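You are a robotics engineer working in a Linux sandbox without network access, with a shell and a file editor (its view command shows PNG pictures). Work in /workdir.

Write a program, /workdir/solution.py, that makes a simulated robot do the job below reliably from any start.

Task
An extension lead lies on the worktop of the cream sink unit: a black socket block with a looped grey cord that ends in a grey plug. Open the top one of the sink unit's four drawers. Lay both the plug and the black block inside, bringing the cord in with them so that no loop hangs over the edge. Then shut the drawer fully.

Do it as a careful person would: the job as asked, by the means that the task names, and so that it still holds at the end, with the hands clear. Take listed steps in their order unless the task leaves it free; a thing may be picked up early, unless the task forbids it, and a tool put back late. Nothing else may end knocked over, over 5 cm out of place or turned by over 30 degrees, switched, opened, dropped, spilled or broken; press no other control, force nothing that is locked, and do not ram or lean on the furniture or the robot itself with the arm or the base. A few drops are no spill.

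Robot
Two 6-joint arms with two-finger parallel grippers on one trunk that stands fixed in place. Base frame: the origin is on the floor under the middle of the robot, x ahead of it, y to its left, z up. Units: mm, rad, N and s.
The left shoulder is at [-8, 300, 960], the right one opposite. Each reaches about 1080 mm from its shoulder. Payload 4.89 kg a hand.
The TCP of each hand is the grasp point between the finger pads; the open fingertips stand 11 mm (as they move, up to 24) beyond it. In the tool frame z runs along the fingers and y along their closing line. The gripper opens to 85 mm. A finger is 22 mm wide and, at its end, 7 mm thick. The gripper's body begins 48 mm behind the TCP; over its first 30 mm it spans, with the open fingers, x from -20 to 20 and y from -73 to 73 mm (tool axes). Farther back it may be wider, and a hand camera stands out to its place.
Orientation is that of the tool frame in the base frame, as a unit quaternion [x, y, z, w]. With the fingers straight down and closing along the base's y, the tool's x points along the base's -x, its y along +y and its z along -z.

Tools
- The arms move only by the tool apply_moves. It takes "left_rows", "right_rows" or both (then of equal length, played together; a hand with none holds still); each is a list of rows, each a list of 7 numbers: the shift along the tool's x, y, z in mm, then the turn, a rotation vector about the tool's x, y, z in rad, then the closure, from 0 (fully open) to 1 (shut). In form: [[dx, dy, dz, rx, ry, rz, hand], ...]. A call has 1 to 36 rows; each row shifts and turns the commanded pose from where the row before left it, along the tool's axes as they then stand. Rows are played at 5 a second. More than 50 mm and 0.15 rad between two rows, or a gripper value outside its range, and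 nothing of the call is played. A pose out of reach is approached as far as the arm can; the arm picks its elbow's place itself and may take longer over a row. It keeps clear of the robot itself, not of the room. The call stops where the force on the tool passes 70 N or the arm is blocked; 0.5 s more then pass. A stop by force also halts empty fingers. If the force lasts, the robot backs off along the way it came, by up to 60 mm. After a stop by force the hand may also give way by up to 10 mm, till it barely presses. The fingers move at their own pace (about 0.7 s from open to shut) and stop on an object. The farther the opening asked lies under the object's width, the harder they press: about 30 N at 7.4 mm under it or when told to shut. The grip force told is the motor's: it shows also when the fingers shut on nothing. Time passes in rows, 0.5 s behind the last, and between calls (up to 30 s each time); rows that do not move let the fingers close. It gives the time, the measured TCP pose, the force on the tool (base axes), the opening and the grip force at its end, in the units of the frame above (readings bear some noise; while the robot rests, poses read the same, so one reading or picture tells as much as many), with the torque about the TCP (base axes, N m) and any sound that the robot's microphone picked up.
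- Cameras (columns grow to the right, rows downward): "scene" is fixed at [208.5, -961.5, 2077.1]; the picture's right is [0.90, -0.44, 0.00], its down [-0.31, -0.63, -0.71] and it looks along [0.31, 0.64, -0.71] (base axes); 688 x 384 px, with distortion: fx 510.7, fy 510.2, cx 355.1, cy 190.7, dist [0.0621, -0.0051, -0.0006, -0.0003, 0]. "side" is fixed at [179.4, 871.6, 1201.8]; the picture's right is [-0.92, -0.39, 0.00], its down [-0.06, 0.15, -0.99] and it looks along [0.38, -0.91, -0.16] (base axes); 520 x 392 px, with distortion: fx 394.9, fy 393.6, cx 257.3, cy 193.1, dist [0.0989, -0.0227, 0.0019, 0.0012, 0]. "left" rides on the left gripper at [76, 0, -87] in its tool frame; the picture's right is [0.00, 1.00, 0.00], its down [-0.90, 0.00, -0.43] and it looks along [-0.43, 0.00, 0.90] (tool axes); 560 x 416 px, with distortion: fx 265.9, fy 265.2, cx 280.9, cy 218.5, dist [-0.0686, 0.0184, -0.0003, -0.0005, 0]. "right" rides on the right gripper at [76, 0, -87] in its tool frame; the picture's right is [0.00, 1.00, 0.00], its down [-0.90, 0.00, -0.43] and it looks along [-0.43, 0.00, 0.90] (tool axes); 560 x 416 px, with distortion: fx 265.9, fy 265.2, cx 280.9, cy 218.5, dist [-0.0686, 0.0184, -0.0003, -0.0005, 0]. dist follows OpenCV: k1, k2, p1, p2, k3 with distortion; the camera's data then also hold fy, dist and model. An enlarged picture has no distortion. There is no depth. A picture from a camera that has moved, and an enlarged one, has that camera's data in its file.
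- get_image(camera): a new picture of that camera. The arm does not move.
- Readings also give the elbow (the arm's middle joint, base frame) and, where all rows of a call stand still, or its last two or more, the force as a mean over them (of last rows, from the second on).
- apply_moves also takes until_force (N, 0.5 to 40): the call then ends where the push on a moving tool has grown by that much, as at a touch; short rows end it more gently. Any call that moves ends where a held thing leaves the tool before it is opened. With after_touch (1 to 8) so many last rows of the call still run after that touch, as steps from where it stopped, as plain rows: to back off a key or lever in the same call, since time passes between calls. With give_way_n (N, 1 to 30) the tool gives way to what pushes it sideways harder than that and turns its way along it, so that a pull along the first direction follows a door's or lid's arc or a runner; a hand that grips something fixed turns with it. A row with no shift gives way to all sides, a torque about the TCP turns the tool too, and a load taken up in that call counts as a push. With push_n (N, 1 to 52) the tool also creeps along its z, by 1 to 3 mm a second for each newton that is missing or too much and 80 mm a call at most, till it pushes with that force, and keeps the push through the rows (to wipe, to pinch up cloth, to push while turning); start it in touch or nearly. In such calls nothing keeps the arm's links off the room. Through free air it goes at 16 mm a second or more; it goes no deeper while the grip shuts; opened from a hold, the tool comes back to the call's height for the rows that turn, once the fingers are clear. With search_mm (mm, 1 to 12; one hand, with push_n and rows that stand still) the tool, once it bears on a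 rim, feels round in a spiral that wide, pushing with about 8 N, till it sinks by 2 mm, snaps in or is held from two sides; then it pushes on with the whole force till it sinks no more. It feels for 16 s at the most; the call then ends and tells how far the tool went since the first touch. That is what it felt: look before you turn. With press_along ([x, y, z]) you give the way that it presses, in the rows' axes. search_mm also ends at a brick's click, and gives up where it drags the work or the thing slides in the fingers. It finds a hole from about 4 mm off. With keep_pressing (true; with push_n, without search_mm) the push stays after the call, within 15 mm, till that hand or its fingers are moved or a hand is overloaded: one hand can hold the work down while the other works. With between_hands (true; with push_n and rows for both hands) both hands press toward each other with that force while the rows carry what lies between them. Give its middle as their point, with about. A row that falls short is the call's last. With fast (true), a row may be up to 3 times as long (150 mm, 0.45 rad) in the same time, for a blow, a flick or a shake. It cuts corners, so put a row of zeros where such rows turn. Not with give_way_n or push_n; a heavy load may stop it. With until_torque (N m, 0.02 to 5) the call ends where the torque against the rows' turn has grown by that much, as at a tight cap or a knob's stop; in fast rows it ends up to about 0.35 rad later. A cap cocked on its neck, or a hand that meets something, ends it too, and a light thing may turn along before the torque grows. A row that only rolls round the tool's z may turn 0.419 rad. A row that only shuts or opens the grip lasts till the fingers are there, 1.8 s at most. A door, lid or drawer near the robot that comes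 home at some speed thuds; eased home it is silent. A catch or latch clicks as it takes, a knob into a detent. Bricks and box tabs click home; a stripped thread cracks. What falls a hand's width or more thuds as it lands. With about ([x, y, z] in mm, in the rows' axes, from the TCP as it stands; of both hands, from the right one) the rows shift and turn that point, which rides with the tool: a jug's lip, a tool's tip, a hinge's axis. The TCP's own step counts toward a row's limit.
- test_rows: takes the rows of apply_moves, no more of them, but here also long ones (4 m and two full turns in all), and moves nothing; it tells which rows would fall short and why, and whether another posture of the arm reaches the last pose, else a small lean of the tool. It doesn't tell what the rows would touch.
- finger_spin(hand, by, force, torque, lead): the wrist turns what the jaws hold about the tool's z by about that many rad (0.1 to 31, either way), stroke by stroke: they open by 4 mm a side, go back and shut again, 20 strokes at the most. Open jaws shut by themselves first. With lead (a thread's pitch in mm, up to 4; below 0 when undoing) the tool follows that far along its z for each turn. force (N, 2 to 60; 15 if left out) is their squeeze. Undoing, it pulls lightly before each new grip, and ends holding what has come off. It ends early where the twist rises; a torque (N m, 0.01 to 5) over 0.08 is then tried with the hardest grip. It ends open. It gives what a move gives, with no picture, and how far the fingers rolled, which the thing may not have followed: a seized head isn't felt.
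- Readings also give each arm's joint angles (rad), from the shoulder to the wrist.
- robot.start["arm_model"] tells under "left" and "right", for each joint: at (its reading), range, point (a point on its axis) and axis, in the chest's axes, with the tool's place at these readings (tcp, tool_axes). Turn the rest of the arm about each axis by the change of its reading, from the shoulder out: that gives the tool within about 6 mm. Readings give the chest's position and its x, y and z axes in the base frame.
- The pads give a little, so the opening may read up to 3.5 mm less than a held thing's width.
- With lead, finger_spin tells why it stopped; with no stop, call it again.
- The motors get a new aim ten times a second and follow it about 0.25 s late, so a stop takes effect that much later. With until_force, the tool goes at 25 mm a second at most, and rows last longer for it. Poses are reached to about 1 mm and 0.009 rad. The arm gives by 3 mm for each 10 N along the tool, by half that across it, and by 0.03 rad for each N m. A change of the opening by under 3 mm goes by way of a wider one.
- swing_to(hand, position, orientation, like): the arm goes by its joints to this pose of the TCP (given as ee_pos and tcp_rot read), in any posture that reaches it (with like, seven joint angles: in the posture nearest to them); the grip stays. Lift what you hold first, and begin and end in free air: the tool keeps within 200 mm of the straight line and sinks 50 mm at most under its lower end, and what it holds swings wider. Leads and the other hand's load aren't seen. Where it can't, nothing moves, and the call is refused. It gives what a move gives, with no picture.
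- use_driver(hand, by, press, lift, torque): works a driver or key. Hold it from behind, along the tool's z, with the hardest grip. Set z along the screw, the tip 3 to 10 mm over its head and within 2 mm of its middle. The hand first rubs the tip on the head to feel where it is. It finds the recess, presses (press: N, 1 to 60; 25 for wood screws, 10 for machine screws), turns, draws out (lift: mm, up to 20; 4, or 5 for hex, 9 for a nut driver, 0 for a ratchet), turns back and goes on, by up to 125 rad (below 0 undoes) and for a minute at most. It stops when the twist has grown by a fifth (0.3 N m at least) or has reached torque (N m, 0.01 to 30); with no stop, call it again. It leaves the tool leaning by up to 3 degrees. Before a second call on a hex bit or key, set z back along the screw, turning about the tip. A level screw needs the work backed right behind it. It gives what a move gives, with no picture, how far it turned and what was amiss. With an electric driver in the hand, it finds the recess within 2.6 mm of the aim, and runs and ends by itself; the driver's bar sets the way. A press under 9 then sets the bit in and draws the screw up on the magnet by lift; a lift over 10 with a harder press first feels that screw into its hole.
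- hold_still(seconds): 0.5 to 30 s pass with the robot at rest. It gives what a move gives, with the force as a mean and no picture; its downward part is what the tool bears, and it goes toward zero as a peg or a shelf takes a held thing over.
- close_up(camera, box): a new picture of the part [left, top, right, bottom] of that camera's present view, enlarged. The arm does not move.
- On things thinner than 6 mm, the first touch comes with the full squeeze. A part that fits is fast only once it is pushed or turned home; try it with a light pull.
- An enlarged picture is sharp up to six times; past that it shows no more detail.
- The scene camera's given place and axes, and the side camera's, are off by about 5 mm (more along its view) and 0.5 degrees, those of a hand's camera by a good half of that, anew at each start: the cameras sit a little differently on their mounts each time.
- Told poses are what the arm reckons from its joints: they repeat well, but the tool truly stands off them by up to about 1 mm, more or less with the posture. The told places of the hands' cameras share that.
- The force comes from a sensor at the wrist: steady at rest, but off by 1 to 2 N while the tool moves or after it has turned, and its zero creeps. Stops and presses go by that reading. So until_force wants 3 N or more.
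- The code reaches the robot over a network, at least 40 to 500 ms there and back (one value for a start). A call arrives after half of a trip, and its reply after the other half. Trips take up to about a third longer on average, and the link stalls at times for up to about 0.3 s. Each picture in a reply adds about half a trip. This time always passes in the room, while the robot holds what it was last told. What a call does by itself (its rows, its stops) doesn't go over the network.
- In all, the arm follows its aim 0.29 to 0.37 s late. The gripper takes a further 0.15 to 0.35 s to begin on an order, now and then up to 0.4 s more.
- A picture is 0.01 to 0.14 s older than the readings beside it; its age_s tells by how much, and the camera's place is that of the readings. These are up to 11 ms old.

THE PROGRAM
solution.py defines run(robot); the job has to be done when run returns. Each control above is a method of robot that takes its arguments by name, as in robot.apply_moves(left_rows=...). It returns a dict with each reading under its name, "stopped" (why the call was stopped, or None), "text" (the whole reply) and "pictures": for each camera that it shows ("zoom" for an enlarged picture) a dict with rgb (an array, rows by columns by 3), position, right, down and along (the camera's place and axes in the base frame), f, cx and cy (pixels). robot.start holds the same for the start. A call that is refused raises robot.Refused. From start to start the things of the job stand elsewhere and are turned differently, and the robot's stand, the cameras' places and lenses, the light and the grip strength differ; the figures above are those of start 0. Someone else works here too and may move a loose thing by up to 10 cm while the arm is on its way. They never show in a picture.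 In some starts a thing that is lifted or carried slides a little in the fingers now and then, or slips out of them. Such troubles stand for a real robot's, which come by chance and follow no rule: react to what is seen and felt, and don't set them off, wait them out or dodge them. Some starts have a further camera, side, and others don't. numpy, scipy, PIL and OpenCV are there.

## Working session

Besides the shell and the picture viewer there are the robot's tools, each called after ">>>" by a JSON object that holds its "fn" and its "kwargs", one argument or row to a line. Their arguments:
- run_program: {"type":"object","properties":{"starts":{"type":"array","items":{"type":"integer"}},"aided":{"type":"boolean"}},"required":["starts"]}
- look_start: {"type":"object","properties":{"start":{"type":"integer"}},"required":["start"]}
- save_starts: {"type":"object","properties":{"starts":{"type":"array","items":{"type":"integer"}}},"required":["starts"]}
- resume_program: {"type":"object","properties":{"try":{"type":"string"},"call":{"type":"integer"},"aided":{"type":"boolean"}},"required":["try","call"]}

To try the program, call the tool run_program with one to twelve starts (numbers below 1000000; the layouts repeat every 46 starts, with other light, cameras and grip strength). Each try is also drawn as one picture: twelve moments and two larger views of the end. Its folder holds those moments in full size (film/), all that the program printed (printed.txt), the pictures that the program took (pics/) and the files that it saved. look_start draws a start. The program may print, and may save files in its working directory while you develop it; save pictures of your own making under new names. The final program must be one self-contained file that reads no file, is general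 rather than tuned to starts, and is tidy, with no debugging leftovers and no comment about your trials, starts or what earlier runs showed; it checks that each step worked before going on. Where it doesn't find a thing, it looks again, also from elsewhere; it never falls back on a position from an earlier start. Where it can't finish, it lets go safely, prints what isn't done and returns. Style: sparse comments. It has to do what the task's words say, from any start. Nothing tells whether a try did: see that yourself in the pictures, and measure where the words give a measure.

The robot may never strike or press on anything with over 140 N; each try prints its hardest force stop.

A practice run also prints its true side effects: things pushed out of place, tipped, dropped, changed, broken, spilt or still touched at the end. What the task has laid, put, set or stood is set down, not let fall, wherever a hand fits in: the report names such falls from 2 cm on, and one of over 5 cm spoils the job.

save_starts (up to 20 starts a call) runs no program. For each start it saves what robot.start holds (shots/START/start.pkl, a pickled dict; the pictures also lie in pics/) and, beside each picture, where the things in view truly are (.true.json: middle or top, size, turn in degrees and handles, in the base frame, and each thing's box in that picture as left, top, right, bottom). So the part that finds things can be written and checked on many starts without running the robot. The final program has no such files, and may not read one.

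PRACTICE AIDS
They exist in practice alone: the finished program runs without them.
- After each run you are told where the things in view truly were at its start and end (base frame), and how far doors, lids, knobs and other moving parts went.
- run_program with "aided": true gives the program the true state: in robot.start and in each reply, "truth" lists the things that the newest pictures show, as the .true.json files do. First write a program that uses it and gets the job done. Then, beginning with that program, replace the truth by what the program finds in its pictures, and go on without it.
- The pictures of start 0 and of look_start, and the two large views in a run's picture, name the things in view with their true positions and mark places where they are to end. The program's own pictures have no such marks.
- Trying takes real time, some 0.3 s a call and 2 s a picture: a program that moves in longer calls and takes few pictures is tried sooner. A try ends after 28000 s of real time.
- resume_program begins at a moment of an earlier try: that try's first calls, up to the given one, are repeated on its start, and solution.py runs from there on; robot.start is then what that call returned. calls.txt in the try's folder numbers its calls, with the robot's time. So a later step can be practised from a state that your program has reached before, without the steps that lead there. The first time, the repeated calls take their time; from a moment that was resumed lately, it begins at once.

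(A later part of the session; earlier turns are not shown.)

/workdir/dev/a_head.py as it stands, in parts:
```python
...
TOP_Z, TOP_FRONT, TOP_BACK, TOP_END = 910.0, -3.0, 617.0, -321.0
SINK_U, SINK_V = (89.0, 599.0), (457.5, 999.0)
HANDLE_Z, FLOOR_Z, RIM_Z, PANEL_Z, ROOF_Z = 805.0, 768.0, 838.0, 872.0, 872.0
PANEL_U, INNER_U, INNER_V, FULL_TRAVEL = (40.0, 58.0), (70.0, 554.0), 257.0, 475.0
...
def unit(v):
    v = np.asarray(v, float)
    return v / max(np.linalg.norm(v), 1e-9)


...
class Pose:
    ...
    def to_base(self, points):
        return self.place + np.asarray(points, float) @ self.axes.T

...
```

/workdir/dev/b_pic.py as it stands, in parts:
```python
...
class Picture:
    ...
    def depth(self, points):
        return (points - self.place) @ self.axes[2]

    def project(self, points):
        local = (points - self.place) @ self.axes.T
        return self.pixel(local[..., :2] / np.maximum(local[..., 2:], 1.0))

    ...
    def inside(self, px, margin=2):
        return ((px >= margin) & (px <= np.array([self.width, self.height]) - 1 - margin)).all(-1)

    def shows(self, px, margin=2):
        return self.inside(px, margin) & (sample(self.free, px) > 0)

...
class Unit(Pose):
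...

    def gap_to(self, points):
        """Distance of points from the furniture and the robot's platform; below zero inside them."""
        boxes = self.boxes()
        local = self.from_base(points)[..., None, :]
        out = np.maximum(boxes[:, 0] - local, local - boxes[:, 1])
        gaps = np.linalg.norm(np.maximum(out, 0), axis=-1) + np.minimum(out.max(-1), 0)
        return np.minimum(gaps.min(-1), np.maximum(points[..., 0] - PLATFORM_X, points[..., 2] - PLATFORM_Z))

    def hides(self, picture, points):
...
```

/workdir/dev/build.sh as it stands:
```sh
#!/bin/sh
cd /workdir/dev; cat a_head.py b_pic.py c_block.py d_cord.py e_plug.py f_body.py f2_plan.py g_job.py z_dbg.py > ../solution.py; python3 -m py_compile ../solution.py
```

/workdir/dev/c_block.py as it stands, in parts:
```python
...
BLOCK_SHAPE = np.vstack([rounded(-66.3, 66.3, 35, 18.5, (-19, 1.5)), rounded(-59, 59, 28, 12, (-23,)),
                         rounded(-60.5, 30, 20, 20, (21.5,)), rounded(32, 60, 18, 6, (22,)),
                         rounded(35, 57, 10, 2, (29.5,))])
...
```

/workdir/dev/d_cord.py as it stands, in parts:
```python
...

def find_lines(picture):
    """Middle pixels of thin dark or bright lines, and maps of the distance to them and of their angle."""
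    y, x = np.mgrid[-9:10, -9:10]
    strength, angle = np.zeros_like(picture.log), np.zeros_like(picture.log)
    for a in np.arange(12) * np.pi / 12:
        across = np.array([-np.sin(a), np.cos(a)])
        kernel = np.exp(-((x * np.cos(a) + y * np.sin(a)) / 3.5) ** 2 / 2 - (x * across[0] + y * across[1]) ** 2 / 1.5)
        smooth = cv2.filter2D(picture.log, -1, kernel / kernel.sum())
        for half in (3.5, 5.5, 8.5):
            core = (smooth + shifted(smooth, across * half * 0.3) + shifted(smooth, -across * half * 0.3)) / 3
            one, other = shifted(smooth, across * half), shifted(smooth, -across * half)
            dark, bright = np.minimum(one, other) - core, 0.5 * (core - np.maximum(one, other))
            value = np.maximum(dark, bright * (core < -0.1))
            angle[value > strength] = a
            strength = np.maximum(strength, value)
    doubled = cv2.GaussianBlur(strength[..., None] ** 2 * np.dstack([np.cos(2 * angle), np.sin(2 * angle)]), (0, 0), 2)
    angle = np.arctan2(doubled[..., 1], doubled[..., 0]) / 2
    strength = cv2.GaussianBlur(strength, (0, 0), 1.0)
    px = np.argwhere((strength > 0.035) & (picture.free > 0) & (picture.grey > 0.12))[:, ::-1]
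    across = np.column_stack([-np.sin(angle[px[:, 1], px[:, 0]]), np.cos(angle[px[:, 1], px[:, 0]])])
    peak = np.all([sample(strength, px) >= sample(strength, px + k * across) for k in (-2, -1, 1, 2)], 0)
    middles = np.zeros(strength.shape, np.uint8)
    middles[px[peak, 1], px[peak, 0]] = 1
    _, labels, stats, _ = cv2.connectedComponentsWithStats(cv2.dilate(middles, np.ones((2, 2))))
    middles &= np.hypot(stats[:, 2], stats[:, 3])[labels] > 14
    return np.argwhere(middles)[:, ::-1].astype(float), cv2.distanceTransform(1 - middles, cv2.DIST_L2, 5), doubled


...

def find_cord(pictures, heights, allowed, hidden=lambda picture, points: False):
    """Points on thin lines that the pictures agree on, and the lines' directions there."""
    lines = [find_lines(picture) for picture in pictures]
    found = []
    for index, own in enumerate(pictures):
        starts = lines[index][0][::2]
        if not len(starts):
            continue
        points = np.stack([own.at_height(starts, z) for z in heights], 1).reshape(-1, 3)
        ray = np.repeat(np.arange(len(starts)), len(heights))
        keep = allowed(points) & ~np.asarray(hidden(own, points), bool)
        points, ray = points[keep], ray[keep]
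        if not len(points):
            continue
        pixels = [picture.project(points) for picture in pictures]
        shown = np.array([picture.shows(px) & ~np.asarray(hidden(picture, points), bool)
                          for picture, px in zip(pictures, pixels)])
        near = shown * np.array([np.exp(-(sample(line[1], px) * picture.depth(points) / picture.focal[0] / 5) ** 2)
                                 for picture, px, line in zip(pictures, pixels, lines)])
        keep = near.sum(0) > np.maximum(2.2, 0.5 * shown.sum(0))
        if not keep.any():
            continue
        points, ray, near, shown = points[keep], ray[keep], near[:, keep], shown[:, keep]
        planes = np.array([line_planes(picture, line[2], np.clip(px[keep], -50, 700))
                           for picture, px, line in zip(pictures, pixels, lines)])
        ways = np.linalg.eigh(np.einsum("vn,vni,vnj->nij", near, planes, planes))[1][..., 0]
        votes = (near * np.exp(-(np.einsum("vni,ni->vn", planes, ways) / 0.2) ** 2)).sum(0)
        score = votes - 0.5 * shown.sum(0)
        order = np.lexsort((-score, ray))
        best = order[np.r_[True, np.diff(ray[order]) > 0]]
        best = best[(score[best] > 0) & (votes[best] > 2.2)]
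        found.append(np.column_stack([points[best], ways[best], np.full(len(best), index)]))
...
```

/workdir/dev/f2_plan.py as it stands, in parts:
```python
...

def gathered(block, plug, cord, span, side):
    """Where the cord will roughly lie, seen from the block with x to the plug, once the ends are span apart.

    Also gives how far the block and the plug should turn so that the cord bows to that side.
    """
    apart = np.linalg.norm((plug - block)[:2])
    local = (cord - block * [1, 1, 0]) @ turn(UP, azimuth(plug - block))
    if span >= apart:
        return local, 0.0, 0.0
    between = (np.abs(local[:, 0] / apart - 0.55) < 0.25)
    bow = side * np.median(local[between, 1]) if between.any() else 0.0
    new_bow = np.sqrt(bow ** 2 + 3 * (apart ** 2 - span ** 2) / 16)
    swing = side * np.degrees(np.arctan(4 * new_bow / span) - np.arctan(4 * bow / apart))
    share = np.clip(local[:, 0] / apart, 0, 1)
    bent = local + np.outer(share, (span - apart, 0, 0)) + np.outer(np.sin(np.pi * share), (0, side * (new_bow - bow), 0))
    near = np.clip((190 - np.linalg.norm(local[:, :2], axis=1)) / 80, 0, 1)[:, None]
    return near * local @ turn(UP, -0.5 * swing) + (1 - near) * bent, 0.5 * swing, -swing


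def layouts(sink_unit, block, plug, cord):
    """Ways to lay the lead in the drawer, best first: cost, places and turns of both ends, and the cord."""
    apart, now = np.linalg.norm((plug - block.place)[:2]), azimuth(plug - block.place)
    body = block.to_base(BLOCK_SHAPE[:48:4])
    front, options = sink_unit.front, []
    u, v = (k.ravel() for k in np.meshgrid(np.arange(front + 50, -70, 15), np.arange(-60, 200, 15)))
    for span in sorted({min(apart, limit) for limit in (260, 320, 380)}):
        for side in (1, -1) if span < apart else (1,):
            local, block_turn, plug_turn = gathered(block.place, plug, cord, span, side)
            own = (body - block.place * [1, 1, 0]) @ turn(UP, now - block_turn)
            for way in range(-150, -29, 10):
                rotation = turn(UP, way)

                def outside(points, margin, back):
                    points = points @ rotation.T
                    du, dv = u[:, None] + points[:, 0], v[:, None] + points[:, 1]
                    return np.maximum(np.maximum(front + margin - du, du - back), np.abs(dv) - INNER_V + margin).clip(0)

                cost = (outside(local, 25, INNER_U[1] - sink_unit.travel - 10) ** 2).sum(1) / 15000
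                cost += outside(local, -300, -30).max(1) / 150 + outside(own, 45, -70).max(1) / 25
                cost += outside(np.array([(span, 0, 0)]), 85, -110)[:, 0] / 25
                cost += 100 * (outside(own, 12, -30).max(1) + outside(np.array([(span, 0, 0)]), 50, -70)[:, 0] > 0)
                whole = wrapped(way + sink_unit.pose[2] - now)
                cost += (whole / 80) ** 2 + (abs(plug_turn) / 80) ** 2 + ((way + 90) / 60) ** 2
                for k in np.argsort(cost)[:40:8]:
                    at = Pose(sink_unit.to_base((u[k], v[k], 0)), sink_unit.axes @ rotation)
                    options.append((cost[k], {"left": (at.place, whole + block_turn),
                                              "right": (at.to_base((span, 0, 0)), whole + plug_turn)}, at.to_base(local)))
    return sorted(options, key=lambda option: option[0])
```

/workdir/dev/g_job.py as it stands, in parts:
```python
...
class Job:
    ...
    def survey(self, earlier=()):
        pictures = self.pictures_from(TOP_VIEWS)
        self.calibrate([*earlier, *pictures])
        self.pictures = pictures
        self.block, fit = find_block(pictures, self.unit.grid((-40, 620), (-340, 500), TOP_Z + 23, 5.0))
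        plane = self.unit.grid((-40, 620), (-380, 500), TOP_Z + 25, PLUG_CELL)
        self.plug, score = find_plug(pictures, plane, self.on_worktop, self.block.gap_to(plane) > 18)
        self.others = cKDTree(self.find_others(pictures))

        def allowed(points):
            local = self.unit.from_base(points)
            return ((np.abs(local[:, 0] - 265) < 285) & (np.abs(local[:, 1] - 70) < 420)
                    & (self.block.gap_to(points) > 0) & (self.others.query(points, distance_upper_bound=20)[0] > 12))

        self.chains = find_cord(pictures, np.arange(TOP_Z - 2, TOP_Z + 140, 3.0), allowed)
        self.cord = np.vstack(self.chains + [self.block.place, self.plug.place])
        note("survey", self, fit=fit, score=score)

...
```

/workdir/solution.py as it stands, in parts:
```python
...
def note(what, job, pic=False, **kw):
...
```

View /workdir/v/m.png

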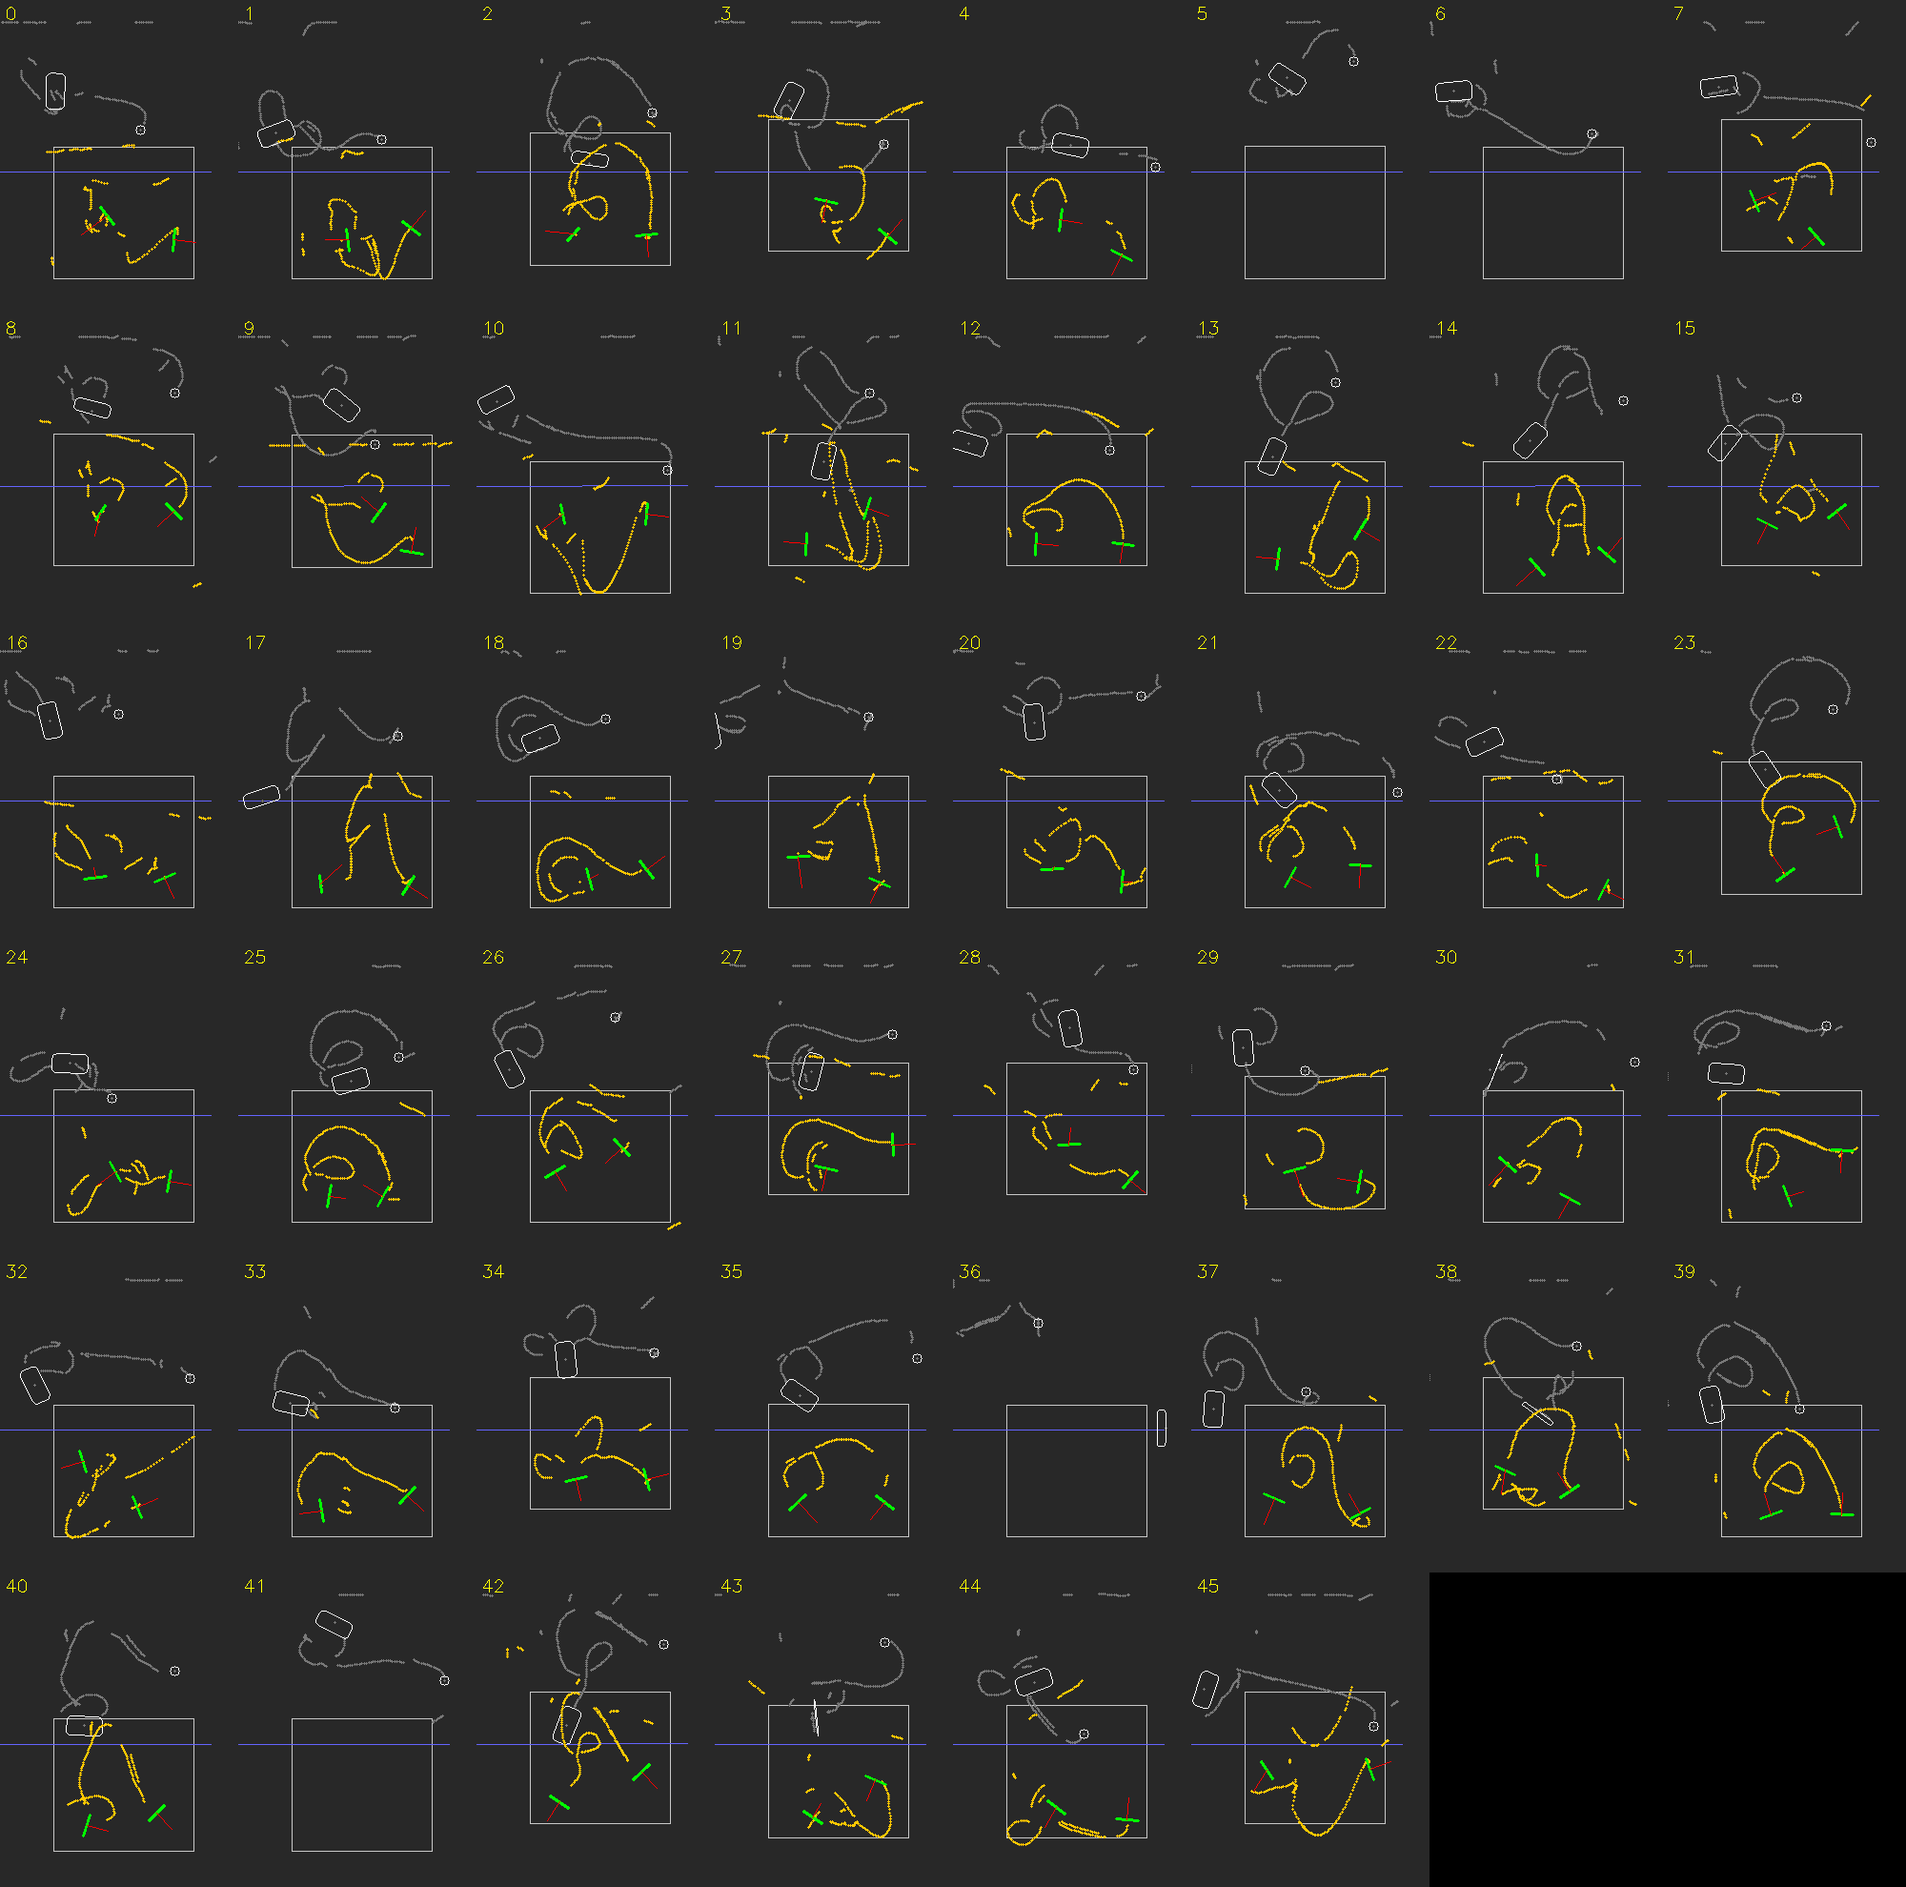

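```bash
cd /workdir/dev
./build.sh; wc -l ../solution.py
```

```text
1229 ../solution.py
```

```bash
cd /workdir/dev; python3 - <<'E'
s=open('d_cord.py').read()
s=s.replace('''def find_lines(picture):
    """Middle pixels of thin dark or bright lines, and maps of the distance to them and of their angle."""''','''def on_furniture(picture, sink_unit, px, across):
    """Which of these line pixels lie along a straight edge of the unit."""
    found = np.zeros(len(px), bool)
    for a, b, radius in sink_unit.edges():
        points = sink_unit.to_base(np.linspace(a, b, int(np.linalg.norm(np.subtract(a, b)) / 3) + 2))
        line = picture.project(points)
        ways = np.gradient(line, axis=0)
        shown = picture.inside(line, -20) & (picture.depth(points) > 60)
        if shown.any():
            gap, k = cKDTree(line[shown]).query(px)
            ways = ways[shown][k] / (np.linalg.norm(ways[shown][k], axis=1, keepdims=True) + 1e-9)
            found |= ((gap < 2 + radius * picture.focal[0] / picture.depth(points[shown][k]))
                      & (np.abs((ways * across).sum(1)) < 0.17))
    return found


def find_lines(picture, sink_unit):
    """Middle pixels of thin dark or bright lines, and maps of the distance to them and of their angle."""''')
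s=s.replace('''    middles = np.zeros(strength.shape, np.uint8)
    middles[px[peak, 1], px[peak, 0]] = 1
''','''    px, across = px[peak], across[peak]
    px = px[~on_furniture(picture, sink_unit, px, across)]
    middles = np.zeros(strength.shape, np.uint8)
    middles[px[:, 1], px[:, 0]] = 1
''')
s=s.replace("def find_cord(pictures, heights, allowed, hidden=lambda picture, points: False):","def find_cord(pictures, sink_unit, heights, allowed):")
s=s.replace("lines = [find_lines(picture) for","lines = [find_lines(picture, sink_unit) for")
s=s.replace("""        keep = allowed(points) & ~np.asarray(hidden(own, points), bool)
""","""        keep = allowed(points)
""")
s=s.replace("""        shown = np.array([picture.shows(px) & ~np.asarray(hidden(picture, points), bool)
                          for picture, px in zip(pictures, pixels)])
""","""        shown = np.array([picture.shows(px) for picture, px in zip(pictures, pixels)])
""")
s=s.replace("""        keep = near.sum(0) > np.maximum(2.2, 0.5 * shown.sum(0))
        if not keep.any():
            continue
        points, ray, near, shown = points[keep], ray[keep], near[:, keep], shown[:, keep]
""","""        keep = near.sum(0) > 2.2
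        if not keep.any():
            continue
        points, ray = points[keep], ray[keep]
        shown = shown[:, keep] & ~np.array([sink_unit.hides(picture, points) for picture in pictures])
        near = near[:, keep] * shown * shown[index]
""")
s+='''

def attached(chains, ends, reach=90.0):
    """The chains that hang together with the lead's ends, with gaps up to reach, and all the long ones."""
    kept, rest = [chain for chain in chains if len(chain) > 15], [chain for chain in chains if len(chain) <= 15]
    while rest:
        tree = cKDTree(np.vstack([*ends, *(chain[[0, -1]] for chain in kept)]))
        near = [tree.query(chain[[0, -1]])[0].min() < reach for chain in rest]
        if not any(near):
            break
        kept += [chain for chain, close in zip(rest, near) if close]
        rest = [chain for chain, close in zip(rest, near) if not close]
    return kept
'''
open('d_cord.py','w').write(s)

s=open('b_pic.py').read()
s=s.replace('''    def gap_to(self, points):
        """Distance of points from the furniture''','''    def edges(self):
        """Straight edges that look like thin lines in a picture: both ends and a radius."""
        out, wall = self.travel, INNER_V + 6
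        across = [(TOP_BACK - 14, TOP_Z + 18, 22, TOP_END, 900), (TOP_FRONT, TOP_Z - 5, 6, TOP_END, 900),
                  (TOP_FRONT, ROOF_Z + 8, 8, TOP_END, 900), (-out, HANDLE_Z, 8, -105, 105),
                  (49 - out, PANEL_Z - 3, 10, -300, 300), (64 - out, RIM_Z, 9, -wall, wall),
                  (self.front, FLOOR_Z, 4, -wall, wall), (INNER_U[1] - out, FLOOR_Z, 4, -wall, wall)]
        along = [(SINK_V[0] + 12, TOP_Z, 20, SINK_U[0], SINK_U[1]), (TOP_END, TOP_Z, 5, TOP_FRONT, TOP_BACK)]
        along += [(side * v, z, radius, self.front - 12, PANEL_U[1]) for side in (1, -1)
                  for v, z, radius in ((wall, RIM_Z, 7), (INNER_V, FLOOR_Z, 4))]
        return ([((u, v0, z), (u, v1, z), radius) for u, z, radius, v0, v1 in across]
                + [((u0, v, z), (u1, v, z), radius) for v, z, radius, u0, u1 in along])

    def gap_to(self, points):
        """Distance of points from the furniture''')
open('b_pic.py','w').write(s)

s=open('g_job.py').read()
s=s.replace('''        self.chains = find_cord(pictures, np.arange(TOP_Z - 2, TOP_Z + 140, 3.0), allowed)
''','''        self.chains = attached(find_cord(pictures, self.unit, np.arange(TOP_Z - 2, TOP_Z + 140, 3.0), allowed),
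                               (self.block.to_base(BLOCK_SHAPE), self.plug.place), 60)
''')
open('g_job.py','w').write(s)

s=open('f2_plan.py').read()
s=s.replace('''def gathered(block, plug, cord, span, side):''','''def gathered(block, plug, cord, span):''')
s=s.replace("so that the cord bows to that side.","so that the cord bows out.")
s=s.replace('''    between = (np.abs(local[:, 0] / apart - 0.55) < 0.25)
    bow = side * np.median(local[between, 1]) if between.any() else 0.0
''','''    between = local[(np.abs(local[:, 0] / apart - 0.55) < 0.3) & (np.hypot(*local[:, :2].T) > 160), 1]
    bow = between[np.argmax(np.abs(between))] if len(between) else 0.0
    side = -1 if bow < -70 else 1
    bow *= side
''')
a=s.index("    for span in sorted("); b=s.index("    return sorted(options")
body=s[a:b].split('\n')
new=["    for span in sorted({min(apart, limit) for limit in (300, 340, 380)}):"]+[l[4:] if l.startswith('            ') else l for l in body[2:]]
s=s[:a]+'\n'.join(new)+s[b:]
s=s.replace("cord, span, side)\n","cord, span)\n")
s=s.replace("cost += (whole / 80) ** 2 +","cost += (apart - span) / 150 + (whole / 80) ** 2 +")
open('f2_plan.py','w').write(s)
E
./build.sh; sed -n '/^def layouts/,$p' f2_plan.py
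```

```text
def layouts(sink_unit, block, plug, cord):
    """Ways to lay the lead in the drawer, best first: cost, places and turns of both ends, and the cord."""
    apart, now = np.linalg.norm((plug - block.place)[:2]), azimuth(plug - block.place)
    body = block.to_base(BLOCK_SHAPE[:48:4])
    front, options = sink_unit.front, []
    u, v = (k.ravel() for k in np.meshgrid(np.arange(front + 50, -70, 15), np.arange(-60, 200, 15)))
    for span in sorted({min(apart, limit) for limit in (300, 340, 380)}):
        local, block_turn, plug_turn = gathered(block.place, plug, cord, span)
        own = (body - block.place * [1, 1, 0]) @ turn(UP, now - block_turn)
        for way in range(-150, -29, 10):
            rotation = turn(UP, way)

            def outside(points, margin, back):
                points = points @ rotation.T
                du, dv = u[:, None] + points[:, 0], v[:, None] + points[:, 1]
                return np.maximum(np.maximum(front + margin - du, du - back), np.abs(dv) - INNER_V + margin).clip(0)

            cost = (outside(local, 25, INNER_U[1] - sink_unit.travel - 10) ** 2).sum(1) / 15000
            cost += outside(local, -300, -30).max(1) / 150 + outside(own, 45, -70).max(1) / 25
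            cost += outside(np.array([(span, 0, 0)]), 85, -110)[:, 0] / 25
            cost += 100 * (outside(own, 12, -30).max(1) + outside(np.array([(span, 0, 0)]), 50, -70)[:, 0] > 0)
            whole = wrapped(way + sink_unit.pose[2] - now)
            cost += (apart - span) / 150 + (whole / 80) ** 2 + (abs(plug_turn) / 80) ** 2 + ((way + 90) / 60) ** 2
            for k in np.argsort(cost)[:40:8]:
                at = Pose(sink_unit.to_base((u[k], v[k], 0)), sink_unit.axes @ rotation)
                options.append((cost[k], {"left": (at.place, whole + block_turn),
                                          "right": (at.to_base((span, 0, 0)), whole + plug_turn)}, at.to_base(local)))
    return sorted(options, key=lambda option: option[0])
```

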